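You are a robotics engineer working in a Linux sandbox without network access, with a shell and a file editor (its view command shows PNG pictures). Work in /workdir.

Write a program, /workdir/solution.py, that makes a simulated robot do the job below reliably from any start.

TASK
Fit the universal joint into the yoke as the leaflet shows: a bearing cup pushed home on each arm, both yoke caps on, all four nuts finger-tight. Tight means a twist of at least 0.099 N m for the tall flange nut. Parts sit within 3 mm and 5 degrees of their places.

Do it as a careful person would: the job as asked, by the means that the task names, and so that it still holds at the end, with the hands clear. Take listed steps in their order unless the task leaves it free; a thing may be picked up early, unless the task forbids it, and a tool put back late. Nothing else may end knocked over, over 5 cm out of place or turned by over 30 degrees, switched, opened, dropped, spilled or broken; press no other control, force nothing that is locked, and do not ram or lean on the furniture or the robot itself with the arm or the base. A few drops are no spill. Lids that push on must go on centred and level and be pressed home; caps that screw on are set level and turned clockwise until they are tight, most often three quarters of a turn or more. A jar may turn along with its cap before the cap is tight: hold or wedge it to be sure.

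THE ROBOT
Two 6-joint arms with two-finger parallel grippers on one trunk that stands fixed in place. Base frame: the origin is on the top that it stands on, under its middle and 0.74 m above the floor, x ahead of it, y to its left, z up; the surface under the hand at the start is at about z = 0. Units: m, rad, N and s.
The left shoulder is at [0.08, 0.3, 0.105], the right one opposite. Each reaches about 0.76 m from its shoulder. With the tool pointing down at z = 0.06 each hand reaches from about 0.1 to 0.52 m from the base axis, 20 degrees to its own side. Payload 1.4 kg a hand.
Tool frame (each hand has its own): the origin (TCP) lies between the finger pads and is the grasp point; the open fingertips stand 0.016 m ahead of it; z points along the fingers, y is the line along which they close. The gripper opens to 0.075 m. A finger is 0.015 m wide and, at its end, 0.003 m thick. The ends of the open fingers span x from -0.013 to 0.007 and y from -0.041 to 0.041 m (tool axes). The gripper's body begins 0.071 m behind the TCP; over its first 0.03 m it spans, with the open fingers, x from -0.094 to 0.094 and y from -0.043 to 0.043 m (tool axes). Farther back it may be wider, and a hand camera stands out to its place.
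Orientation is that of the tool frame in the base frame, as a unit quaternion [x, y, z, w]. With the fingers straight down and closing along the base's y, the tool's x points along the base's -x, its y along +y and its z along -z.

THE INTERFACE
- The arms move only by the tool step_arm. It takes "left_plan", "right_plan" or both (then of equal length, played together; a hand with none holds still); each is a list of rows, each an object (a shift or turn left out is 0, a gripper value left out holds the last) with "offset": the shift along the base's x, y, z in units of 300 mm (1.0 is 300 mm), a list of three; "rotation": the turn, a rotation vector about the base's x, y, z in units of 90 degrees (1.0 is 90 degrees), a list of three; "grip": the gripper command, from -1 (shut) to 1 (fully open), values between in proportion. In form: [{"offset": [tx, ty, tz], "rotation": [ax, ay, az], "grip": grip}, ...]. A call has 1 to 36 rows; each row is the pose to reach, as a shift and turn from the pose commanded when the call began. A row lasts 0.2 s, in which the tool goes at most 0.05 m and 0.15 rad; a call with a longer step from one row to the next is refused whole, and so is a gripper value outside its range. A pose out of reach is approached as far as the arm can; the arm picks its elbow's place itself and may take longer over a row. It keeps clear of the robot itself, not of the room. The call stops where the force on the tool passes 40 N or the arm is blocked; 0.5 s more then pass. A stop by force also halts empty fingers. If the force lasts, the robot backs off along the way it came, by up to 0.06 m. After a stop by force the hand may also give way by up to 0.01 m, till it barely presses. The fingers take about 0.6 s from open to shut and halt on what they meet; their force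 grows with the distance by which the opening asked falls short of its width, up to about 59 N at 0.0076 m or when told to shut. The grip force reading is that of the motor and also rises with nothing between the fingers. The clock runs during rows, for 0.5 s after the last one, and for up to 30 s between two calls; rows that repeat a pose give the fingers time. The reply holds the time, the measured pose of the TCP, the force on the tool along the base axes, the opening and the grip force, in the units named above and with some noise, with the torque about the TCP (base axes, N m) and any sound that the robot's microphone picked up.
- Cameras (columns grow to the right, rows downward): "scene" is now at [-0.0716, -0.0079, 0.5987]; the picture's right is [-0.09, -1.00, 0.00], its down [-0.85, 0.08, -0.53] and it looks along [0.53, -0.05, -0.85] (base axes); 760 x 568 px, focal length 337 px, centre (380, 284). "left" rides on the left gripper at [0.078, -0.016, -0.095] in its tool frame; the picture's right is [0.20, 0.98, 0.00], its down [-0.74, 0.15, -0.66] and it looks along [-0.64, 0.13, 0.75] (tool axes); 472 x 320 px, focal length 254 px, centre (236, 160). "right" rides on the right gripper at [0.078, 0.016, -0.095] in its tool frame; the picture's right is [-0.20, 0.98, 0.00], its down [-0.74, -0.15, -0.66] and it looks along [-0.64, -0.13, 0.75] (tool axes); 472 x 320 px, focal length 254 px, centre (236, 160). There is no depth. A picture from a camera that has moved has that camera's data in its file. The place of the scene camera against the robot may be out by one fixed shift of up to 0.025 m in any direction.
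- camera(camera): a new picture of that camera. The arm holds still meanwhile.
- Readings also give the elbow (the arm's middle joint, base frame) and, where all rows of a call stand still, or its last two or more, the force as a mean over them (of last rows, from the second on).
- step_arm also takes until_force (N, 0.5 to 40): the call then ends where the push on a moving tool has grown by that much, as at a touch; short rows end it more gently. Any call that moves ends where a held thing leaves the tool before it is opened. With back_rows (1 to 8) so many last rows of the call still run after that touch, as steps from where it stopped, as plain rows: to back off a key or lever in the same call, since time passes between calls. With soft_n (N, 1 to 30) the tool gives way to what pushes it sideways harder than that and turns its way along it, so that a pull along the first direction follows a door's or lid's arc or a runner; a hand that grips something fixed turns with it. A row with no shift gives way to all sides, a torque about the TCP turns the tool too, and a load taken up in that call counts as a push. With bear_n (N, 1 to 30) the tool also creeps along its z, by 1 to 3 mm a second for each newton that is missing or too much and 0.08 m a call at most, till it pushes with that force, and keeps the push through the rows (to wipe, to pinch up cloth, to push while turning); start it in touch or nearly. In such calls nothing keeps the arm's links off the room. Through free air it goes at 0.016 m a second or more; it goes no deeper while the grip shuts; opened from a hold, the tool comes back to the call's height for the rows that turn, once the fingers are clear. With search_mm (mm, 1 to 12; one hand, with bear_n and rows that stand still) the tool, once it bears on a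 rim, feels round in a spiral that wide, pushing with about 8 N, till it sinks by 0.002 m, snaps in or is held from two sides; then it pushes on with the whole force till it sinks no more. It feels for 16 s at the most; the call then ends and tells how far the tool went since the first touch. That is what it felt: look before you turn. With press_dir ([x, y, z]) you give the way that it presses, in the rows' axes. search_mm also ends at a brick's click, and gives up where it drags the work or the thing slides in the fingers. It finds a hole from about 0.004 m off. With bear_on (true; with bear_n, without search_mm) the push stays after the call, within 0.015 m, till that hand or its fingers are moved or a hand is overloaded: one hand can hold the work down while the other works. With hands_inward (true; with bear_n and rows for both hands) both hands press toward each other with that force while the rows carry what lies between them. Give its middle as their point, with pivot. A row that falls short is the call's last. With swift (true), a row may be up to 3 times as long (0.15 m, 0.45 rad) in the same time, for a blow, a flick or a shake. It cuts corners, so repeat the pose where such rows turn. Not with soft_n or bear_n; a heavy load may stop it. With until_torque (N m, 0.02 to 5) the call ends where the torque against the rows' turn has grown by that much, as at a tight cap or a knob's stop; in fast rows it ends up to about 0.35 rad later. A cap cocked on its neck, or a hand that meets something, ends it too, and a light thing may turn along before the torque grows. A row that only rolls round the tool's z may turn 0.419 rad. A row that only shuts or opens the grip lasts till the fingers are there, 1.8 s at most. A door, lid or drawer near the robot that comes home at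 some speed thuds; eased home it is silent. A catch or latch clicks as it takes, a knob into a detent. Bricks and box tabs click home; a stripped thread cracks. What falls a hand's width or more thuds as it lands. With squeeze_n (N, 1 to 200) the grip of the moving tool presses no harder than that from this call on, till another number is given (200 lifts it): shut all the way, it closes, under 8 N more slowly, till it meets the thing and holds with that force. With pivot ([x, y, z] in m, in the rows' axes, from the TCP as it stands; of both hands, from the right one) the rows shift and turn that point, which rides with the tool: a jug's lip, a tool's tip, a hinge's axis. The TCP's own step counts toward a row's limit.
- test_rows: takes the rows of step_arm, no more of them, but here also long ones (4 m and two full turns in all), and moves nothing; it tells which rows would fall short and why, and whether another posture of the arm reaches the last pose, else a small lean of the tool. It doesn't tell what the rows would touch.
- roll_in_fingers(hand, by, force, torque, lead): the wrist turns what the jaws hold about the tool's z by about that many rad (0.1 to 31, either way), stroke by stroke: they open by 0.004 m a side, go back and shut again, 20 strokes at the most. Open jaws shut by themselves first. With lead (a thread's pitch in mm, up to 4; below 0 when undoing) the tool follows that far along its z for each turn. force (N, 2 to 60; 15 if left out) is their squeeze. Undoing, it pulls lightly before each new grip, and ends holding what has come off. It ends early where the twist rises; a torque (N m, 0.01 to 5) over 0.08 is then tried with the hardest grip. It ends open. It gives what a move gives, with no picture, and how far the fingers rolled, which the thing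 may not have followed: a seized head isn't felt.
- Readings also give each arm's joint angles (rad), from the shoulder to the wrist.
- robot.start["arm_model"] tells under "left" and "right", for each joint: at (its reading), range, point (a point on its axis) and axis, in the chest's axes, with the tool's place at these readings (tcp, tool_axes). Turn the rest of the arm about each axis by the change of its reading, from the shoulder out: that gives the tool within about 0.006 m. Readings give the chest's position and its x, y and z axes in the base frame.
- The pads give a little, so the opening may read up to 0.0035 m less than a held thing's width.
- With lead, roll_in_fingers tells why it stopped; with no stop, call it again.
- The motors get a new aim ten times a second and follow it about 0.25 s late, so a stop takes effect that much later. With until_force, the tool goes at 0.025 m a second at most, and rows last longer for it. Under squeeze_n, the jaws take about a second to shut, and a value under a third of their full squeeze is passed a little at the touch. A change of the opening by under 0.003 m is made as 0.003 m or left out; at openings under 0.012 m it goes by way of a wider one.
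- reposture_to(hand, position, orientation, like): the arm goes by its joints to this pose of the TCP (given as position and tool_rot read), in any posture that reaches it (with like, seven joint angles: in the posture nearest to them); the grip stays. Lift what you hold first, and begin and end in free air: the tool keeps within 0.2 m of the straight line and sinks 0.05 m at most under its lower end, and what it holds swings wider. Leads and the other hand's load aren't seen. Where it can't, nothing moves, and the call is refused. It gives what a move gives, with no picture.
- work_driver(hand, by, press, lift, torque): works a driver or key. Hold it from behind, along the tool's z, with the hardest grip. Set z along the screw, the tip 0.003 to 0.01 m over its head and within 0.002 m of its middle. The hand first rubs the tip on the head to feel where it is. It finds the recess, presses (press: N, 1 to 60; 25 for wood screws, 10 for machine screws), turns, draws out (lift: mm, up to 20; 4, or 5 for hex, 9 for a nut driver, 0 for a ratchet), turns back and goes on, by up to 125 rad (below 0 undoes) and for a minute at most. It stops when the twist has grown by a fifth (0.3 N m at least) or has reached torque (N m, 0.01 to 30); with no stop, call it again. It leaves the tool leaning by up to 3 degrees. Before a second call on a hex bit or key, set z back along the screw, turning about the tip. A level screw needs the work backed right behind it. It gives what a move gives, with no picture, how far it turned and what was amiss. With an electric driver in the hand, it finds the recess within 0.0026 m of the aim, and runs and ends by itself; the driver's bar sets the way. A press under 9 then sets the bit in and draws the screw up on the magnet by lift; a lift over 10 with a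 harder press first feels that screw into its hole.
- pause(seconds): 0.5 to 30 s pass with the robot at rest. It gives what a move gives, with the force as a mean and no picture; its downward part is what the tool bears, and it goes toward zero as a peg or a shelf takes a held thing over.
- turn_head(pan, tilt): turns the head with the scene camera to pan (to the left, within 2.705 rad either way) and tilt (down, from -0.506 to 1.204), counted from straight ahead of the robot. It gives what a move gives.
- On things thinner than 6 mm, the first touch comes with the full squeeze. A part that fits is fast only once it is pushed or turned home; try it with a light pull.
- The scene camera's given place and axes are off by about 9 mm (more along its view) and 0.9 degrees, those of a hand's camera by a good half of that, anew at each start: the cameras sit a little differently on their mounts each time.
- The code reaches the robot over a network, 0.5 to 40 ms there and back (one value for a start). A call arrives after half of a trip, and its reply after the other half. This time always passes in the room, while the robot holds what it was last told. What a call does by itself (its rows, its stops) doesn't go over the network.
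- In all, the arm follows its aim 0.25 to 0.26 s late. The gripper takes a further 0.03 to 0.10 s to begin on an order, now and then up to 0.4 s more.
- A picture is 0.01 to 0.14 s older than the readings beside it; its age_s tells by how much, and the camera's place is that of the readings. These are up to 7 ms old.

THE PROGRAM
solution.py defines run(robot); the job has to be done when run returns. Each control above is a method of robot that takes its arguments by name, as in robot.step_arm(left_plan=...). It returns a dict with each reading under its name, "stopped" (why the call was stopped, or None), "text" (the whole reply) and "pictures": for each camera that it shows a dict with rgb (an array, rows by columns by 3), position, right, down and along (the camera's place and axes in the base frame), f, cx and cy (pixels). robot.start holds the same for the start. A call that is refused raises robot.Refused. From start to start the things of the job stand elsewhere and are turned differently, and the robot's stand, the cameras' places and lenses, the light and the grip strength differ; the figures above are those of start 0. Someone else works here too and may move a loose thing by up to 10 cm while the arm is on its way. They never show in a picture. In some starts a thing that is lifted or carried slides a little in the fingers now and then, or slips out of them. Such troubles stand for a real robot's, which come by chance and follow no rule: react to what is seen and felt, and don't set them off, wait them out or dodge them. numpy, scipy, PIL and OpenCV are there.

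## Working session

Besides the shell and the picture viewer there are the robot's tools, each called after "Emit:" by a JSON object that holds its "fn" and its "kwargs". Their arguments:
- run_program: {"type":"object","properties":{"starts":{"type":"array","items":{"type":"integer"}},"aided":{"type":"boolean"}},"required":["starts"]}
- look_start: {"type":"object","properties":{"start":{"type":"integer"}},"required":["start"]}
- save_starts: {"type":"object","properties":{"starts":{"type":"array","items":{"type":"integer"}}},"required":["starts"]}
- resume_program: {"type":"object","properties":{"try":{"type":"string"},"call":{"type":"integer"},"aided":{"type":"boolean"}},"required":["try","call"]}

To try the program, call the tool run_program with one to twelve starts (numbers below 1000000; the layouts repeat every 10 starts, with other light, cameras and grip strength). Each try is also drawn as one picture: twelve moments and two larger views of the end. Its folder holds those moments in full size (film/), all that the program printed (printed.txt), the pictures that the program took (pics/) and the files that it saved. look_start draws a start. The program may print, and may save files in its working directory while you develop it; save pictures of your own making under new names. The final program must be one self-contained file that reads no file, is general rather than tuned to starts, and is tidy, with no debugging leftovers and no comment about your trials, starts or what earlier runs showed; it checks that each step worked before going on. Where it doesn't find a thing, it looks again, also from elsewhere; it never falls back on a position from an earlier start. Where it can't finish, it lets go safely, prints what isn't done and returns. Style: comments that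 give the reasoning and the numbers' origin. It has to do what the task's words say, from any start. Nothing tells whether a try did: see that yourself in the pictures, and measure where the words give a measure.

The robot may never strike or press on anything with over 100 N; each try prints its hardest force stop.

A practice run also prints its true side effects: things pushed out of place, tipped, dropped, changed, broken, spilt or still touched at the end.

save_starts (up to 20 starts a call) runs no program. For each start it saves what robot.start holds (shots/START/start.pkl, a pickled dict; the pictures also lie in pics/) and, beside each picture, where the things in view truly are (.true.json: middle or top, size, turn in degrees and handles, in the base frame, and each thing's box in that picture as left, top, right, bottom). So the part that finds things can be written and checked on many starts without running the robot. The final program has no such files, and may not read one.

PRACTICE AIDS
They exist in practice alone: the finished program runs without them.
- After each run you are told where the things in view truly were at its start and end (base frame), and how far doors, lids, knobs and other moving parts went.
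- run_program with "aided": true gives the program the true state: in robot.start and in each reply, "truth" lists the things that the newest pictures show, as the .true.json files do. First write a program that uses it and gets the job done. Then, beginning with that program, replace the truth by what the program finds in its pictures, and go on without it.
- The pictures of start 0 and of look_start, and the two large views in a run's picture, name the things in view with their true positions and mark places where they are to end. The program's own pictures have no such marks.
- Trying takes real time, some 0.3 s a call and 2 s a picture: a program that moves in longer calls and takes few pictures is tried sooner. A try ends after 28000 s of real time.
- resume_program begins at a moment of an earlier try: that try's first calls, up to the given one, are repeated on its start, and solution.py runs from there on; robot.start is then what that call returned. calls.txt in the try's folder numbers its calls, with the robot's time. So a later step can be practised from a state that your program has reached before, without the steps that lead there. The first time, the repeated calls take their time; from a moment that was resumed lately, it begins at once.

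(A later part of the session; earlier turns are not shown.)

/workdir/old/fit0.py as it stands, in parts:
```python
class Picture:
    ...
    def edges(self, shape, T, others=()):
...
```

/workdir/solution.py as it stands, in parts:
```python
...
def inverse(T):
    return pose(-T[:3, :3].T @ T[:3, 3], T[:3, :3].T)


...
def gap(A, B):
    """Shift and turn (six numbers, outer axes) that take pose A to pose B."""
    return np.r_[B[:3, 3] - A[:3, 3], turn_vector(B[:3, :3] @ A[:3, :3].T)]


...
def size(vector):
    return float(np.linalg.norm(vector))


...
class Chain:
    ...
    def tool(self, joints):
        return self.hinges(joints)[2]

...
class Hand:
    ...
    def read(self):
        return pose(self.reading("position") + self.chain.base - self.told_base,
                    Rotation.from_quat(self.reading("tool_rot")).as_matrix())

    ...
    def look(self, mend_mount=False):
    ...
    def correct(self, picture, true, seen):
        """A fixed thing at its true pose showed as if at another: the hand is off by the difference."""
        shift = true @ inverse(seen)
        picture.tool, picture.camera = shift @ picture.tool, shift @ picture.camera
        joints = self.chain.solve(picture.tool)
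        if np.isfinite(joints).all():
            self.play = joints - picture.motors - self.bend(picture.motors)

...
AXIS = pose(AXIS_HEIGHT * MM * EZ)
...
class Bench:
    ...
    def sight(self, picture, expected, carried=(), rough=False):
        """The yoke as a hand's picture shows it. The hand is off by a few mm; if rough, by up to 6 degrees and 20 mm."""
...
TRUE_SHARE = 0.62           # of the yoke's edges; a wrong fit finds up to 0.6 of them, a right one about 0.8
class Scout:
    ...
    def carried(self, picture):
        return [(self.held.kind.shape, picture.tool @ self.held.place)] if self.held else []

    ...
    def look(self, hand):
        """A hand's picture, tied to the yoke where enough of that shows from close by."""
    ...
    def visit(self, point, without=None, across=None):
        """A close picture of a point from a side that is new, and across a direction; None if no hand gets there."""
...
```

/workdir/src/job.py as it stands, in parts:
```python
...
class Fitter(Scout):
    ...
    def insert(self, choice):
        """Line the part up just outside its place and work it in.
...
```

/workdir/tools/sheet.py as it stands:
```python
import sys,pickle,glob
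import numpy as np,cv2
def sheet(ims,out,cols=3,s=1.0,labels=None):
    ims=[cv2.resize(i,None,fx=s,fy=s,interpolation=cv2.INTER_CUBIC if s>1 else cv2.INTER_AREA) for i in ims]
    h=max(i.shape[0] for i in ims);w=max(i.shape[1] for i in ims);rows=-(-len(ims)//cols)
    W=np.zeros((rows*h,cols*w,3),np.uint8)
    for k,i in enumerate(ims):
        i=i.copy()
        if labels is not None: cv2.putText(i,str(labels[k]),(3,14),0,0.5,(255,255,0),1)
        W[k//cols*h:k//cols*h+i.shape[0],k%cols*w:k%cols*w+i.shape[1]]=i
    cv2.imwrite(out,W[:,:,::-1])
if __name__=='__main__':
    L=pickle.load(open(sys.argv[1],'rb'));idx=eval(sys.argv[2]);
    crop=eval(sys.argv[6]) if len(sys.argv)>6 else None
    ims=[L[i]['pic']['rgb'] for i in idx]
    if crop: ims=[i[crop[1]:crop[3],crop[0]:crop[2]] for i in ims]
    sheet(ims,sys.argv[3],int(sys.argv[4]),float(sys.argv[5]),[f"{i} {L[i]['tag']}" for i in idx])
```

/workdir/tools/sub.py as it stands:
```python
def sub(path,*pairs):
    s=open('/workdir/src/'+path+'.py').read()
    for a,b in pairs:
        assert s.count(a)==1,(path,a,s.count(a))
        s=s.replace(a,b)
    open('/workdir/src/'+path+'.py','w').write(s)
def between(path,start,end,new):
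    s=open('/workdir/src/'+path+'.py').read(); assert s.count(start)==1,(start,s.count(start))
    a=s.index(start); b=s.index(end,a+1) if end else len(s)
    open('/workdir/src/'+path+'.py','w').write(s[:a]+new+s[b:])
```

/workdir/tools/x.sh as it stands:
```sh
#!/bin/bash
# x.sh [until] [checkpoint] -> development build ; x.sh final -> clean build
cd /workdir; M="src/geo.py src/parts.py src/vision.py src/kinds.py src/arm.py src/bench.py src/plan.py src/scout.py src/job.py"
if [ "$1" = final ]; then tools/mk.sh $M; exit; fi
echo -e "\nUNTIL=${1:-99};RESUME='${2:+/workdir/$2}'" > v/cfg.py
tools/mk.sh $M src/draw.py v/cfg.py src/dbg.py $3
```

```bash
cd /workdir && cat > /tmp/e5.py <<'EOF'
exec(open('/workdir/tools/sub.py').read())
between('scout','    def look(self, hand):','    def visit(self','''    def look(self, hand):
        """A hand's picture, tied to the yoke where enough of that shows from close by.

        A load may bend the wrist by more than a close fit allows for. A loose fit errs more easily, so it needs more edges.
        """
        picture, yoke = hand.look(), self.bench.yoke
        picture.tied = False
        if size((picture.camera - yoke @ AXIS)[:3, 3]) < 0.3:
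            expected = picture.tool @ inverse(hand.chain.tool(hand.joints - hand.play)) @ yoke      # by the motors alone
            match = self.bench.sight(picture, expected, self.carried(picture))
            picture.tied = match.share > TRUE_SHARE and match.count > 40
            if self.held and not picture.tied:
                match = self.bench.sight(picture, expected, self.carried(picture), rough=True)
                picture.tied = match.share > 0.72 and match.count > 80 and size(gap(expected @ AXIS, match.place @ AXIS)[:3]) < 0.015
            if picture.tied:
                hand.correct(picture, yoke, match.place)
        return picture

''')
EOF
python3 /tmp/e5.py; tools/x.sh final; python3 -m pyflakes solution.py 2>/dev/null; wc solution.py; grep -n -i "debug\|truth\|pickle\|open(\|trial\|start [0-9]" solution.py; sed -n 1,60p solution.py; mkdir -p old/src055 && cp src/*.py solution.py old/src055/
```

```text
  2683  18455 145697 solution.py
1780:            # The tips start 4 mm up, and the foremost point of the fingers 6 mm behind the part.
"""Fits a universal joint into its yoke: the spider, four bearing cups, two caps and four nuts.

The arms' readings are off by some millimetres and degrees, and the fits leave less than one. So the
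work goes by sight. The edges of known shapes are fitted to the hands' pictures; the yoke, which is
bolted down, is the mark from which each arm's errors are reckoned and against which a held part is
lined up. A map of the bench tells where parts may lie and where the arms have room.

Each step is chosen from what is in the hand and in the yoke, and is checked in a picture. Thus a part
that was moved, has slid or has fallen is simply found and taken anew.
"""
import copy
import itertools
import math

import cv2
import numpy as np
from scipy import ndimage
from scipy.optimize import least_squares
from scipy.sparse.csgraph import dijkstra
from scipy.spatial import ConvexHull
from scipy.spatial.transform import Rotation

MM = 0.001
DEG = math.pi / 180
EX, EY, EZ = np.eye(3)


# ---------------------------------------------------------------- poses (4 x 4)

def turn(vector):
    return Rotation.from_rotvec(np.array(vector, float)).as_matrix()


def turn_vector(matrix):
    return Rotation.from_matrix(matrix).as_rotvec()


def pose(place=(0, 0, 0), axes=None):
    T = np.eye(4)
    T[:3, 3] = place
    if axes is not None:
        T[:3, :3] = axes
    return T


def spin(vector):
    return pose(axes=turn(vector))


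def lying_at(place, yaw):
    return pose(place, turn(yaw * EZ))


def inverse(T):
    return pose(-T[:3, :3].T @ T[:3, 3], T[:3, :3].T)


def carry(T, points):
    return np.asarray(points, float) @ T[:3, :3].T + T[:3, 3]
```

Emit:
{"fn": "run_program", "kwargs": {"starts": [144,145,146,147,148,149,150,151,153,171,172,173]}}

```text
start 144: the program ran to its end; ended at 1636 s after 943 calls; force stops 0; side effects: none; picture: runs/055_start144/film.png
truly, at the start (base frame, m): new joint spider middle [0.175, 0.176, 0.012], turned -137.0 degrees; bearing cup middle [0.263, -0.201, 0.022], turned -90.0 degrees; bearing cup middle [0.263, -0.257, 0.022], turned -90.0 degrees; bearing cup middle [0.263, -0.313, 0.022], turned -90.0 degrees; bearing cup middle [0.262, -0.369, 0.022], turned -90.0 degrees; yoke cap middle [0.222, 0.08, 0.01], turned 173.0 degrees; yoke cap middle [0.413, 0.262, 0.01], turned -24.0 degrees; tall flange nut middle [0.365, -0.203, 0.007], turned 70.0 degrees; tall flange nut middle [0.389, -0.002, 0.007], turned 126.0 degrees; tall flange nut middle [0.161, -0.052, 0.007], turned 172.0 degrees; joint parts board middle [0.231, -0.285, 0.008], turned -90.0 degrees; universal joint leaflet middle [0.535, -0.06, 0.133], turned -90.0 degrees; scrap tray middle [0.275, -0.51, 0.015], turned -90.0 degrees; brown float middle [0.325, -0.64, 0.01], turned -90.0 degrees; new float middle [0.235, -0.64, 0.01], turned -90.0 degrees
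truly, at the end (base frame, m): new joint spider middle [0.275, -0.046, 0.066], turned -180.0 degrees; bearing cup middle [0.275, -0.013, 0.066], turned -180.0 degrees; bearing cup middle [0.243, -0.046, 0.066], turned -90.0 degrees; bearing cup middle [0.308, -0.045, 0.066], turned 90.0 degrees; yoke cap middle [0.275, -0.012, 0.076], turned 179.0 degrees; yoke cap middle [0.275, -0.078, 0.076], turned 0.0 degrees; tall flange nut middle [0.298, -0.078, 0.092], turned -18.0 degrees; tall flange nut middle [0.298, -0.012, 0.092], turned -19.0 degrees; tall flange nut middle [0.252, -0.078, 0.092], turned 42.0 degrees; tall flange nut middle [0.252, -0.012, 0.092], turned -139.0 degrees; scrap tray middle [0.275, -0.51, 0.015], turned -90.0 degrees; joint parts board middle [0.231, -0.283, 0.008], turned -90.0 degrees; universal joint leaflet middle [0.535, -0.06, 0.133], turned -90.0 degrees; brown float middle [0.325, -0.64, 0.01], turned -90.0 degrees; new float middle [0.235, -0.64, 0.01], turned -90.0 degrees
The joint is fitted and the nuts are tight.

start 145: the program ran to its end; ended at 2094 s after 1096 calls; force stops 0; side effects: none; picture: runs/055_start145/film.png
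truly, at the start (base frame, m): new joint spider middle [0.314, 0.206, 0.012], turned -77.0 degrees; bearing cup middle [0.296, -0.2, 0.022], turned -83.0 degrees; bearing cup middle [0.302, -0.255, 0.022], turned -83.0 degrees; bearing cup middle [0.309, -0.311, 0.022], turned -83.0 degrees; bearing cup middle [0.315, -0.367, 0.022], turned -83.0 degrees; yoke cap middle [0.165, 0.318, 0.01], turned 175.0 degrees; yoke cap middle [0.436, -0.045, 0.01], turned -133.0 degrees; tall flange nut middle [0.262, -0.219, 0.015], turned -145.0 degrees; tall flange nut middle [0.16, -0.241, 0.007], turned 174.0 degrees; tall flange nut middle [0.175, -0.097, 0.007], turned 58.0 degrees; tall flange nut middle [0.372, -0.138, 0.007], turned 176.0 degrees; joint parts board middle [0.274, -0.287, 0.008], turned -83.0 degrees; scrap tray middle [0.275, -0.51, 0.015], turned -90.0 degrees; universal joint leaflet middle [0.614, 0.04, 0.133], turned -94.0 degrees; brown float middle [0.325, -0.64, 0.01], turned -90.0 degrees; new float middle [0.235, -0.64, 0.01], turned -90.0 degrees
truly, at the end (base frame, m): new joint spider middle [0.275, -0.046, 0.066], turned -90.0 degrees; bearing cup middle [0.275, -0.079, 0.066], turned 0.0 degrees; bearing cup middle [0.275, -0.013, 0.066], turned -180.0 degrees; bearing cup middle [0.243, -0.046, 0.066], turned -90.0 degrees; bearing cup middle [0.308, -0.046, 0.066], turned 90.0 degrees; yoke cap middle [0.275, -0.012, 0.076], turned 0.0 degrees; yoke cap middle [0.275, -0.078, 0.076], turned 180.0 degrees; tall flange nut middle [0.252, -0.078, 0.092], turned -19.0 degrees; tall flange nut middle [0.298, -0.012, 0.092], turned -139.0 degrees; tall flange nut middle [0.298, -0.078, 0.092], turned -16.0 degrees; tall flange nut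 middle [0.252, -0.012, 0.092], turned 146.0 degrees; joint parts board middle [0.274, -0.286, 0.008], turned -83.0 degrees; scrap tray middle [0.275, -0.51, 0.015], turned -90.0 degrees; brown float middle [0.325, -0.64, 0.01], turned -90.0 degrees; new float middle [0.235, -0.64, 0.01], turned -90.0 degrees; universal joint leaflet middle [0.614, 0.04, 0.133], turned -94.0 degrees
Working on the second cap: the cap is no longer where it was.
Working on the second cap: the cap has slipped out of the fingers.
The joint is fitted and the nuts are tight.

start 146: the program ran to its end; ended at 2173 s after 1095 calls; force stops 0; side effects: none; picture: runs/055_start146/film.png
truly, at the start (base frame, m): new joint spider middle [0.347, -0.018, 0.012], turned 107.0 degrees; bearing cup middle [0.297, -0.362, 0.022], turned -88.0 degrees; bearing cup middle [0.299, -0.418, 0.022], turned -88.0 degrees; bearing cup middle [0.3, -0.474, 0.022], turned -88.0 degrees; bearing cup middle [0.302, -0.53, 0.022], turned -88.0 degrees; yoke cap middle [0.107, -0.103, 0.01], turned -131.0 degrees; yoke cap middle [0.072, 0.119, 0.01], turned -108.0 degrees; tall flange nut middle [-0.037, -0.474, 0.007], turned -43.0 degrees; tall flange nut middle [0.315, -0.289, 0.007], turned -118.0 degrees; tall flange nut middle [0.355, -0.232, 0.007], turned -160.0 degrees; tall flange nut middle [0.263, -0.353, 0.015], turned 134.0 degrees; scrap tray middle [0.225, -0.66, 0.015], turned -90.0 degrees; joint parts board middle [0.267, -0.447, 0.008], turned -88.0 degrees; new float middle [0.185, -0.79, 0.01], turned -90.0 degrees; brown float middle [0.275, -0.79, 0.01], turned -90.0 degrees
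truly, at the end (base frame, m): new joint spider middle [0.226, -0.194, 0.066], turned 90.0 degrees; bearing cup middle [0.225, -0.228, 0.066], turned 0.0 degrees; bearing cup middle [0.258, -0.194, 0.066], turned 90.0 degrees; bearing cup middle [0.225, -0.162, 0.066], turned 180.0 degrees; bearing cup middle [0.193, -0.195, 0.066], turned -90.0 degrees; yoke cap middle [0.225, -0.162, 0.076], turned 180.0 degrees; yoke cap middle [0.226, -0.228, 0.076], turned -1.0 degrees; tall flange nut middle [0.248, -0.162, 0.092], turned 43.0 degrees; tall flange nut middle [0.248, -0.228, 0.092], turned -136.0 degrees; tall flange nut middle [0.202, -0.228, 0.092], turned -139.0 degrees; tall flange nut middle [0.202, -0.162, 0.092], turned 163.0 degrees; scrap tray middle [0.225, -0.66, 0.015], turned -90.0 degrees; joint parts board middle [0.268, -0.447, 0.008], turned -88.0 degrees; new float middle [0.185, -0.79, 0.01], turned -90.0 degrees; brown float middle [0.275, -0.79, 0.01], turned -90.0 degrees; universal joint leaflet middle [0.563, -0.139, 0.133], turned -90.0 degrees
Working on the cup of the second free arm: stopped in row 22 (right hand): the held thing left the tool; the commanded pose is now the measured one.
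Working on the cup of the second free arm: the cup has slipped out of the fingers.
Working on the cup of the second free arm: stopped in row 32 (left hand): the held thing left the tool; the commanded pose is now the measured one.
Working on the cup of the second free arm: the cup has slipped out of the fingers.
Working on the cup of the second free arm: out of reach.
The joint is fitted and the nuts are tight.

start 147: the program ran to its end; ended at 1982 s after 1175 calls; force stops 0; side effects: none; picture: runs/055_start147/film.png
truly, at the start (base frame, m): new joint spider middle [0.194, 0.236, 0.012], turned -70.0 degrees; bearing cup middle [0.224, -0.232, 0.022], turned -95.0 degrees; bearing cup middle [0.219, -0.288, 0.022], turned -95.0 degrees; bearing cup middle [0.215, -0.344, 0.022], turned -95.0 degrees; yoke cap middle [0.34, 0.368, 0.01], turned 77.0 degrees; yoke cap middle [0.427, 0.235, 0.01], turned -127.0 degrees; tall flange nut middle [0.303, -0.163, 0.007], turned -79.0 degrees; tall flange nut middle [0.096, 0.001, 0.007], turned -111.0 degrees; tall flange nut middle [0.281, -0.237, 0.007], turned 125.0 degrees; tall flange nut middle [0.158, -0.233, 0.015], turned 87.0 degrees; universal joint leaflet middle [0.58, -0.128, 0.133], turned -99.0 degrees; joint parts board middle [0.185, -0.314, 0.008], turned -95.0 degrees; scrap tray middle [0.275, -0.51, 0.015], turned -90.0 degrees; brown float middle [0.325, -0.64, 0.01], turned -90.0 degrees; new float middle [0.235, -0.64, 0.01], turned -90.0 degrees
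truly, at the end (base frame, m): new joint spider middle [0.275, -0.046, 0.066], turned 180.0 degrees; bearing cup middle [0.275, -0.078, 0.066], turned 0.0 degrees; bearing cup middle [0.308, -0.046, 0.066], turned 90.0 degrees; bearing cup middle [0.243, -0.046, 0.066], turned -90.0 degrees; bearing cup middle [0.275, -0.013, 0.066], turned -180.0 degrees; yoke cap middle [0.275, -0.012, 0.076], turned 0.0 degrees; yoke cap middle [0.275, -0.078, 0.076], turned -179.0 degrees; tall flange nut middle [0.252, -0.078, 0.092], turned -78.0 degrees; tall flange nut middle [0.298, -0.078, 0.092], turned 95.0 degrees; tall flange nut middle [0.252, -0.012, 0.092], turned 89.0 degrees; tall flange nut middle [0.298, -0.012, 0.092], turned 102.0 degrees; scrap tray middle [0.275, -0.51, 0.015], turned -90.0 degrees; universal joint leaflet middle [0.58, -0.128, 0.133], turned -99.0 degrees; joint parts board middle [0.185, -0.311, 0.008], turned -95.0 degrees; brown float middle [0.325, -0.64, 0.01], turned -90.0 degrees; new float middle [0.235, -0.64, 0.01], turned -90.0 degrees
Working on the cup of the first saddle: the cup of the first saddle does not go in.
Working on the cup of the first free arm: the hand met something.
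The joint is fitted and the nuts are tight.

start 148: the program ran to its end; ended at 1616 s after 963 calls; force stops 0; side effects: none; picture: runs/055_start148/film.png
truly, at the start (base frame, m): new joint spider middle [0.407, -0.025, 0.012], turned 99.0 degrees; bearing cup middle [0.316, -0.234, 0.022], turned -90.0 degrees; bearing cup middle [0.315, -0.29, 0.022], turned -90.0 degrees; bearing cup middle [0.315, -0.346, 0.022], turned -90.0 degrees; bearing cup middle [0.314, -0.402, 0.022], turned -90.0 degrees; yoke cap middle [0.418, 0.123, 0.01], turned -116.0 degrees; yoke cap middle [0.398, 0.244, 0.01], turned 141.0 degrees; tall flange nut middle [0.129, -0.229, 0.007], turned 18.0 degrees; tall flange nut middle [0.114, -0.043, 0.007], turned 134.0 degrees; tall flange nut middle [0.411, -0.178, 0.007], turned 34.0 degrees; tall flange nut middle [0.183, -0.073, 0.007], turned -54.0 degrees; joint parts board middle [0.283, -0.319, 0.008], turned -90.0 degrees; scrap tray middle [0.275, -0.51, 0.015], turned -90.0 degrees; universal joint leaflet middle [0.618, -0.109, 0.133], turned -97.0 degrees; brown float middle [0.325, -0.64, 0.01], turned -90.0 degrees; new float middle [0.235, -0.64, 0.01], turned -90.0 degrees
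truly, at the end (base frame, m): new joint spider middle [0.275, -0.046, 0.066], turned 90.0 degrees; bearing cup middle [0.308, -0.045, 0.066], turned 90.0 degrees; bearing cup middle [0.243, -0.046, 0.066], turned -90.0 degrees; yoke cap middle [0.275, -0.078, 0.076], turned -180.0 degrees; yoke cap middle [0.275, -0.012, 0.076], turned 179.0 degrees; tall flange nut middle [0.252, -0.078, 0.092], turned 162.0 degrees; tall flange nut middle [0.252, -0.012, 0.092], turned 44.0 degrees; tall flange nut middle [0.298, -0.078, 0.092], turned -14.0 degrees; tall flange nut middle [0.298, -0.012, 0.092], turned -91.0 degrees; joint parts board middle [0.283, -0.318, 0.008], turned -90.0 degrees; scrap tray middle [0.275, -0.51, 0.015], turned -90.0 degrees; brown float middle [0.325, -0.64, 0.01], turned -90.0 degrees; universal joint leaflet middle [0.618, -0.109, 0.133], turned -97.0 degrees; new float middle [0.235, -0.64, 0.01], turned -90.0 degrees
Working on the first nut: the nut is no longer where it was.
The joint is fitted and the nuts are tight.

start 149: the program ran to its end; ended at 1691 s after 987 calls; force stops 0; side effects: none; picture: runs/055_start149/film.png
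truly, at the start (base frame, m): new joint spider middle [0.357, -0.038, 0.012], turned 80.0 degrees; bearing cup middle [0.305, -0.289, 0.022], turned -86.0 degrees; bearing cup middle [0.309, -0.345, 0.022], turned -86.0 degrees; bearing cup middle [0.314, -0.401, 0.022], turned -86.0 degrees; bearing cup middle [0.318, -0.457, 0.022], turned -86.0 degrees; yoke cap middle [0.409, 0.051, 0.01], turned 40.0 degrees; yoke cap middle [0.182, 0.176, 0.01], turned 135.0 degrees; tall flange nut middle [0.199, -0.201, 0.007], turned -51.0 degrees; tall flange nut middle [0.132, -0.164, 0.007], turned 67.0 degrees; tall flange nut middle [0.352, -0.221, 0.007], turned -88.0 degrees; joint parts board middle [0.28, -0.376, 0.008], turned -86.0 degrees; universal joint leaflet middle [0.589, -0.161, 0.133], turned -83.0 degrees; scrap tray middle [0.275, -0.61, 0.015], turned -90.0 degrees
truly, at the end (base frame, m): new joint spider middle [0.275, -0.145, 0.066], turned 90.0 degrees; bearing cup middle [0.275, -0.178, 0.066], turned 0.0 degrees; bearing cup middle [0.243, -0.145, 0.066], turned -90.0 degrees; bearing cup middle [0.275, -0.112, 0.066], turned -180.0 degrees; bearing cup middle [0.308, -0.145, 0.066], turned 90.0 degrees; yoke cap middle [0.275, -0.178, 0.076], turned 0.0 degrees; yoke cap middle [0.275, -0.112, 0.076], turned 0.0 degrees; tall flange nut middle [0.252, -0.178, 0.092], turned -138.0 degrees; tall flange nut middle [0.252, -0.112, 0.092], turned -77.0 degrees; tall flange nut middle [0.298, -0.178, 0.092], turned 103.0 degrees; tall flange nut middle [0.298, -0.112, 0.092], turned -79.0 degrees; scrap tray middle [0.275, -0.61, 0.015], turned -90.0 degrees; joint parts board middle [0.279, -0.374, 0.008], turned -86.0 degrees; brown float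 middle [0.325, -0.74, 0.01], turned -90.0 degrees; new float middle [0.235, -0.74, 0.01], turned -90.0 degrees; universal joint leaflet middle [0.589, -0.161, 0.133], turned -83.0 degrees
Working on the first cap: there is no way to take the cap.
The joint is fitted and the nuts are tight.

start 150: the program ran to its end; ended at 1624 s after 953 calls; force stops 0; side effects: none; picture: runs/055_start150/film.png
truly, at the start (base frame, m): new joint spider middle [0.285, 0.007, 0.012], turned 167.0 degrees; bearing cup middle [0.314, -0.264, 0.022], turned -36.0 degrees; bearing cup middle [0.36, -0.296, 0.022], turned -36.0 degrees; bearing cup middle [0.405, -0.329, 0.022], turned -36.0 degrees; bearing cup middle [0.45, -0.362, 0.022], turned -36.0 degrees; yoke cap middle [0.217, 0.09, 0.01], turned -96.0 degrees; yoke cap middle [0.175, 0.16, 0.01], turned 166.0 degrees; tall flange nut middle [0.385, -0.044, 0.007], turned 90.0 degrees; tall flange nut middle [0.409, -0.232, 0.007], turned 94.0 degrees; tall flange nut middle [0.159, -0.143, 0.007], turned 134.0 degrees; tall flange nut middle [0.328, -0.377, 0.015], turned 149.0 degrees; joint parts board middle [0.364, -0.339, 0.008], turned -36.0 degrees; scrap tray middle [0.555, -0.449, 0.015], turned -45.0 degrees; universal joint leaflet middle [0.463, 0.071, 0.133], turned -46.0 degrees; new float middle [0.619, -0.569, 0.01], turned -45.0 degrees; brown float middle [0.682, -0.506, 0.01], turned -45.0 degrees
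truly, at the end (base frame, m): new joint spider middle [0.227, -0.12, 0.066], turned 135.0 degrees; bearing cup middle [0.204, -0.097, 0.066], turned -135.0 degrees; bearing cup middle [0.204, -0.143, 0.066], turned -45.0 degrees; bearing cup middle [0.25, -0.097, 0.066], turned 135.0 degrees; bearing cup middle [0.25, -0.144, 0.066], turned 45.0 degrees; yoke cap middle [0.25, -0.144, 0.076], turned -135.0 degrees; yoke cap middle [0.203, -0.097, 0.076], turned 45.0 degrees; tall flange nut middle [0.233, -0.16, 0.092], turned -151.0 degrees; tall flange nut middle [0.187, -0.113, 0.092], turned 148.0 degrees; tall flange nut middle [0.219, -0.081, 0.092], turned -149.0 degrees; tall flange nut middle [0.266, -0.127, 0.092], turned 89.0 degrees; joint parts board middle [0.364, -0.339, 0.008], turned -36.0 degrees; scrap tray middle [0.555, -0.449, 0.015], turned -45.0 degrees; new float middle [0.619, -0.569, 0.01], turned -45.0 degrees; universal joint leaflet middle [0.463, 0.071, 0.133], turned -46.0 degrees; brown float middle [0.682, -0.506, 0.01], turned -45.0 degrees
The joint is fitted and the nuts are tight.

start 151: the program ran to its end; ended at 2135 s after 1269 calls; force stops 0; side effects: none; picture: runs/055_start151/film.png
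truly, at the start (base frame, m): new joint spider middle [0.214, 0.04, 0.012], turned 157.0 degrees; bearing cup middle [0.359, -0.176, 0.022], turned -50.0 degrees; bearing cup middle [0.395, -0.219, 0.022], turned -50.0 degrees; bearing cup middle [0.431, -0.262, 0.022], turned -50.0 degrees; bearing cup middle [0.467, -0.305, 0.022], turned -50.0 degrees; yoke cap middle [0.116, 0.001, 0.01], turned -12.0 degrees; yoke cap middle [0.106, -0.17, 0.01], turned -39.0 degrees; tall flange nut middle [0.183, -0.212, 0.007], turned 79.0 degrees; tall flange nut middle [0.305, -0.409, 0.007], turned -99.0 degrees; tall flange nut middle [0.592, -0.27, 0.007], turned -17.0 degrees; joint parts board middle [0.388, -0.261, 0.008], turned -50.0 degrees; scrap tray middle [0.555, -0.449, 0.015], turned -45.0 degrees; universal joint leaflet middle [0.493, 0.064, 0.133], turned -58.0 degrees; new float middle [0.619, -0.569, 0.01], turned -45.0 degrees
truly, at the end (base frame, m): new joint spider middle [0.227, -0.12, 0.066], turned 135.0 degrees; bearing cup middle [0.25, -0.098, 0.066], turned 135.0 degrees; bearing cup middle [0.204, -0.098, 0.066], turned -135.0 degrees; bearing cup middle [0.204, -0.143, 0.066], turned -45.0 degrees; bearing cup middle [0.25, -0.144, 0.066], turned 45.0 degrees; yoke cap middle [0.203, -0.097, 0.076], turned -135.0 degrees; yoke cap middle [0.25, -0.144, 0.076], turned 45.0 degrees; tall flange nut middle [0.266, -0.127, 0.092], turned 88.0 degrees; tall flange nut middle [0.187, -0.113, 0.092], turned -32.0 degrees; tall flange nut middle [0.233, -0.16, 0.092], turned -36.0 degrees; tall flange nut middle [0.219, -0.081, 0.092], turned 86.0 degrees; joint parts board middle [0.388, -0.261, 0.008], turned -50.0 degrees; scrap tray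 middle [0.555, -0.449, 0.015], turned -45.0 degrees; universal joint leaflet middle [0.493, 0.064, 0.133], turned -58.0 degrees; new float middle [0.619, -0.569, 0.01], turned -45.0 degrees; brown float middle [0.682, -0.506, 0.01], turned -45.0 degrees
Working on the third nut: the nut is no longer where it was.
Working on the fourth nut: there is no way to take the nut.
Working on the fourth nut: the nut is no longer where it was.
Working on the fourth nut: the nut is no longer where it was.
Working on the fourth nut: the fourth nut does not go in.
Working on the fourth nut: the fourth nut does not go in.
Working on the fourth nut: stopped in row 2 (right hand): the held thing left the tool; the commanded pose is now the measured one.
Working on the fourth nut: the nut has slipped out of the fingers.
The joint is fitted and the nuts are tight.

start 153: the program ran to its end; ended at 1744 s after 987 calls; force stops 0; side effects: none; picture: runs/055_start153/film.png
truly, at the start (base frame, m): new joint spider middle [0.191, -0.35, 0.012], turned 131.0 degrees; bearing cup middle [0.369, -0.311, 0.022], turned -46.0 degrees; bearing cup middle [0.408, -0.351, 0.022], turned -46.0 degrees; bearing cup middle [0.447, -0.391, 0.022], turned -46.0 degrees; bearing cup middle [0.486, -0.431, 0.022], turned -46.0 degrees; yoke cap middle [0.312, -0.079, 0.01], turned -154.0 degrees; yoke cap middle [0.034, 0.156, 0.01], turned -102.0 degrees; tall flange nut middle [0.308, -0.444, 0.007], turned -7.0 degrees; tall flange nut middle [0.216, -0.048, 0.007], turned -128.0 degrees; tall flange nut middle [0.397, -0.172, 0.007], turned 83.0 degrees; tall flange nut middle [0.546, -0.309, 0.007], turned -164.0 degrees; joint parts board middle [0.405,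 -0.394, 0.008], turned -46.0 degrees; scrap tray middle [0.555, -0.52, 0.015], turned -45.0 degrees; universal joint leaflet middle [0.484, 0.036, 0.133], turned -39.0 degrees; brown float middle [0.682, -0.576, 0.01], turned -45.0 degrees; new float middle [0.619, -0.64, 0.01], turned -45.0 degrees
truly, at the end (base frame, m): new joint spider middle [0.227, -0.191, 0.066], turned -135.0 degrees; bearing cup middle [0.25, -0.214, 0.066], turned 45.0 degrees; bearing cup middle [0.204, -0.214, 0.066], turned -45.0 degrees; bearing cup middle [0.204, -0.168, 0.066], turned -135.0 degrees; bearing cup middle [0.25, -0.168, 0.066], turned 135.0 degrees; yoke cap middle [0.249, -0.214, 0.076], turned -135.0 degrees; yoke cap middle [0.203, -0.168, 0.076], turned -135.0 degrees; tall flange nut middle [0.233, -0.231, 0.092], turned 27.0 degrees; tall flange nut middle [0.266, -0.198, 0.092], turned 148.0 degrees; tall flange nut middle [0.187, -0.184, 0.092], turned 87.0 degrees; tall flange nut middle [0.219, -0.151, 0.092], turned -94.0 degrees; joint parts board middle [0.405, -0.393, 0.008], turned -46.0 degrees; scrap tray middle [0.555, -0.52, 0.015], turned -45.0 degrees; new float middle [0.619, -0.64, 0.01], turned -45.0 degrees; brown float middle [0.682, -0.576, 0.01], turned -45.0 degrees; universal joint leaflet middle [0.484, 0.036, 0.133], turned -39.0 degrees
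The joint is fitted and the nuts are tight.

start 171: the program ran to its end; ended at 1722 s after 990 calls; force stops 0; side effects: none; picture: runs/055_start171/film.png
truly, at the start (base frame, m): new joint spider middle [0.214, 0.04, 0.012], turned 157.0 degrees; bearing cup middle [0.359, -0.176, 0.022], turned -50.0 degrees; bearing cup middle [0.395, -0.219, 0.022], turned -50.0 degrees; bearing cup middle [0.431, -0.262, 0.022], turned -50.0 degrees; bearing cup middle [0.467, -0.305, 0.022], turned -50.0 degrees; yoke cap middle [0.116, 0.001, 0.01], turned -12.0 degrees; yoke cap middle [0.106, -0.17, 0.01], turned -39.0 degrees; tall flange nut middle [0.183, -0.212, 0.007], turned 79.0 degrees; tall flange nut middle [0.305, -0.409, 0.007], turned -99.0 degrees; tall flange nut middle [0.592, -0.27, 0.007], turned -17.0 degrees; joint parts board middle [0.388, -0.261, 0.008], turned -50.0 degrees; scrap tray middle [0.555, -0.449, 0.015], turned -45.0 degrees; universal joint leaflet middle [0.493, 0.064, 0.133], turned -58.0 degrees; new float middle [0.619, -0.569, 0.01], turned -45.0 degrees; brown float middle [0.682, -0.506, 0.01], turned -45.0 degrees
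truly, at the end (base frame, m): new joint spider middle [0.227, -0.12, 0.066], turned 135.0 degrees; bearing cup middle [0.204, -0.143, 0.066], turned -45.0 degrees; bearing cup middle [0.25, -0.097, 0.066], turned 135.0 degrees; bearing cup middle [0.204, -0.097, 0.066], turned -135.0 degrees; bearing cup middle [0.25, -0.144, 0.066], turned 45.0 degrees; yoke cap middle [0.203, -0.097, 0.076], turned 45.0 degrees; yoke cap middle [0.25, -0.144, 0.076], turned 45.0 degrees; tall flange nut middle [0.187, -0.113, 0.092], turned 148.0 degrees; tall flange nut middle [0.219, -0.081, 0.092], turned -33.0 degrees; tall flange nut middle [0.233, -0.16, 0.092], turned -32.0 degrees; tall flange nut middle [0.266, -0.127, 0.092], turned -85.0 degrees; joint parts board middle [0.387, -0.26, 0.008], turned -50.0 degrees; scrap tray middle [0.555, -0.449, 0.015], turned -45.0 degrees; new float middle [0.619, -0.569, 0.01], turned -45.0 degrees; universal joint leaflet middle [0.493, 0.064, 0.133], turned -58.0 degrees; brown float middle [0.682, -0.506, 0.01], turned -45.0 degrees
Working on the first nut: there is no way to take the nut.
The joint is fitted and the nuts are tight.

start 172: the program ran to its end; ended at 1753 s after 1017 calls; force stops 0; side effects: none; picture: runs/055_start172/film.png
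truly, at the start (base frame, m): new joint spider middle [0.154, 0.006, 0.012], turned -22.0 degrees; bearing cup middle [0.225, -0.27, 0.022], turned -94.0 degrees; bearing cup middle [0.221, -0.326, 0.022], turned -94.0 degrees; yoke cap middle [0.359, 0.048, 0.01], turned 4.0 degrees; yoke cap middle [0.148, 0.163, 0.01], turned -8.0 degrees; tall flange nut middle [0.327, -0.086, 0.017], turned 103.0 degrees; tall flange nut middle [0.28, -0.38, 0.007], turned 33.0 degrees; tall flange nut middle [0.363, -0.105, 0.007], turned -75.0 degrees; tall flange nut middle [0.259, -0.197, 0.007], turned -156.0 degrees; joint parts board middle [0.187, -0.352, 0.008], turned -94.0 degrees; universal joint leaflet middle [0.571, -0.068, 0.133], turned -98.0 degrees; scrap tray middle [0.275, -0.56, 0.015], turned -90.0 degrees; brown float middle [0.325, -0.69, 0.01], turned -90.0 degrees; new float middle [0.235, -0.69, 0.01], turned -90.0 degrees
truly, at the end (base frame, m): new joint spider middle [0.275, -0.096, 0.066], turned 0.0 degrees; bearing cup middle [0.275, -0.129, 0.066], turned 0.0 degrees; bearing cup middle [0.243, -0.096, 0.066], turned -90.0 degrees; bearing cup middle [0.275, -0.063, 0.066], turned 180.0 degrees; bearing cup middle [0.308, -0.096, 0.066], turned 90.0 degrees; yoke cap middle [0.275, -0.128, 0.076], turned 0.0 degrees; yoke cap middle [0.275, -0.062, 0.076], turned 180.0 degrees; tall flange nut middle [0.298, -0.062, 0.092], turned 106.0 degrees; tall flange nut middle [0.298, -0.128, 0.092], turned 102.0 degrees; tall flange nut middle [0.252, -0.128, 0.092], turned -137.0 degrees; tall flange nut middle [0.252, -0.062, 0.092], turned 104.0 degrees; scrap tray middle [0.275, -0.56, 0.015], turned -90.0 degrees; joint parts board middle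 [0.187, -0.353, 0.008], turned -94.0 degrees; brown float middle [0.325, -0.69, 0.01], turned -90.0 degrees; new float middle [0.235, -0.69, 0.01], turned -90.0 degrees; universal joint leaflet middle [0.571, -0.068, 0.133], turned -98.0 degrees
Working on the first nut: the nut is no longer where it was.
Working on the second nut: the nut is no longer where it was.
Working on the fourth nut: the nut is no longer where it was.
The joint is fitted and the nuts are tight.

start 173: the program ran to its end; ended at 1831 s after 1005 calls; force stops 0; side effects: none; picture: runs/055_start173/film.png
truly, at the start (base frame, m): new joint spider middle [0.191, -0.35, 0.012], turned 131.0 degrees; bearing cup middle [0.369, -0.311, 0.022], turned -46.0 degrees; bearing cup middle [0.408, -0.351, 0.022], turned -46.0 degrees; bearing cup middle [0.447, -0.391, 0.022], turned -46.0 degrees; bearing cup middle [0.486, -0.431, 0.022], turned -46.0 degrees; yoke cap middle [0.312, -0.079, 0.01], turned -154.0 degrees; yoke cap middle [0.034, 0.156, 0.01], turned -102.0 degrees; tall flange nut middle [0.308, -0.444, 0.007], turned -7.0 degrees; tall flange nut middle [0.216, -0.048, 0.007], turned -128.0 degrees; tall flange nut middle [0.397, -0.172, 0.007], turned 83.0 degrees; tall flange nut middle [0.546, -0.309, 0.007], turned -164.0 degrees; joint parts board middle [0.405, -0.394, 0.008], turned -46.0 degrees; scrap tray middle [0.555, -0.52, 0.015], turned -45.0 degrees; universal joint leaflet middle [0.484, 0.036, 0.133], turned -39.0 degrees; brown float middle [0.682, -0.576, 0.01], turned -45.0 degrees; new float middle [0.619, -0.64, 0.01], turned -45.0 degrees
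truly, at the end (base frame, m): new joint spider middle [0.227, -0.191, 0.066], turned -135.0 degrees; bearing cup middle [0.25, -0.214, 0.066], turned 45.0 degrees; bearing cup middle [0.204, -0.168, 0.066], turned -135.0 degrees; bearing cup middle [0.25, -0.168, 0.066], turned 135.0 degrees; bearing cup middle [0.204, -0.214, 0.066], turned -45.0 degrees; yoke cap middle [0.25, -0.214, 0.076], turned -134.0 degrees; yoke cap middle [0.202, -0.167, 0.076], turned 45.0 degrees; tall flange nut middle [0.219, -0.151, 0.092], turned 26.0 degrees; tall flange nut middle [0.266, -0.198, 0.092], turned 147.0 degrees; tall flange nut middle [0.187, -0.184, 0.092], turned 89.0 degrees; tall flange nut middle [0.233, -0.231, 0.092], turned -152.0 degrees; joint parts board middle [0.404, -0.393, 0.008], turned -46.0 degrees; scrap tray middle [0.555, -0.52, 0.015], turned -45.0 degrees; new float middle [0.619, -0.64, 0.01], turned -45.0 degrees; brown float middle [0.682, -0.576, 0.01], turned -45.0 degrees; universal joint leaflet middle [0.484, 0.036, 0.133], turned -39.0 degrees
Working on the spider: out of reach.
Working on the second cap: the cap is no longer where it was.
Working on the second cap: the cap is no longer where it was.
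The joint is fitted and the nuts are tight.
```

View /workdir/runs/055_start148/film.png

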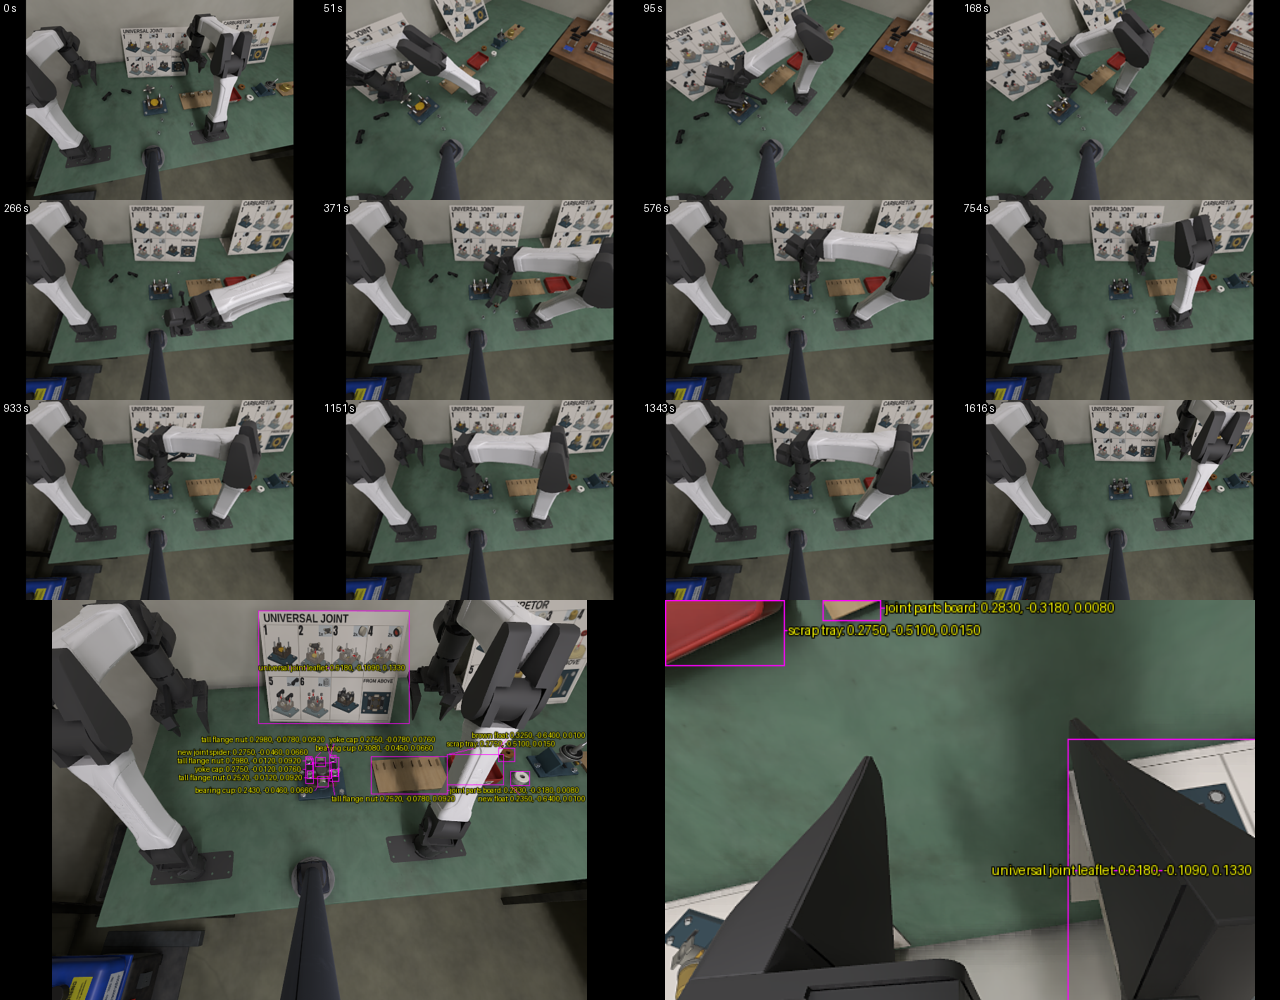

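```bash
cd /workdir && ls runs/055_start148 runs/055_start148/film && tail -12 runs/055_start148/calls.txt | cut -c1-200
```

```text
runs/055_start148:
calls.txt
film
film.png
pics
printed.txt
solution.py

runs/055_start148/film:
00_0s.png
01_51s.png
02_95s.png
03_168s.png
04_266s.png
05_371s.png
06_576s.png
07_754s.png
08_933s.png
09_1151s.png
10_1343s.png
11_1616s.png
952 1600.2 s step_arm
953 1601.2 s step_arm
954 1602.2 s step_arm
955 1603.1 s step_arm
956 1604.2 s step_arm
957 1604.2 s camera
958 1606.0 s step_arm
959 1607.6 s step_arm
960 1607.6 s camera
961 1610.0 s step_arm
962 1610.1 s camera
963 1615.6 s step_arm
```

```bash
cd /workdir && cat > tools/ends.py <<'EOF'
import sys,glob,numpy as np; sys.path.insert(0,'/workdir/tools')
from sheet import sheet
from PIL import Image
ims=[];lab=[]
for d in sorted(glob.glob(f'/workdir/runs/{int(sys.argv[1]):03d}_start*')):
    fs=sorted(glob.glob(d+'/pics/*.png'),key=lambda f:int(f.split('/')[-1].split('_')[0]))
    im=np.array(Image.open(fs[-1]).convert('RGB'))[0:200,96:376]
    ims.append(im); lab.append(d.split('_start')[-1])
sheet(ims,'/workdir/v/a.png',4,1.6,lab)
EOF
python3 tools/ends.py 55
```

```text
(no output)
```

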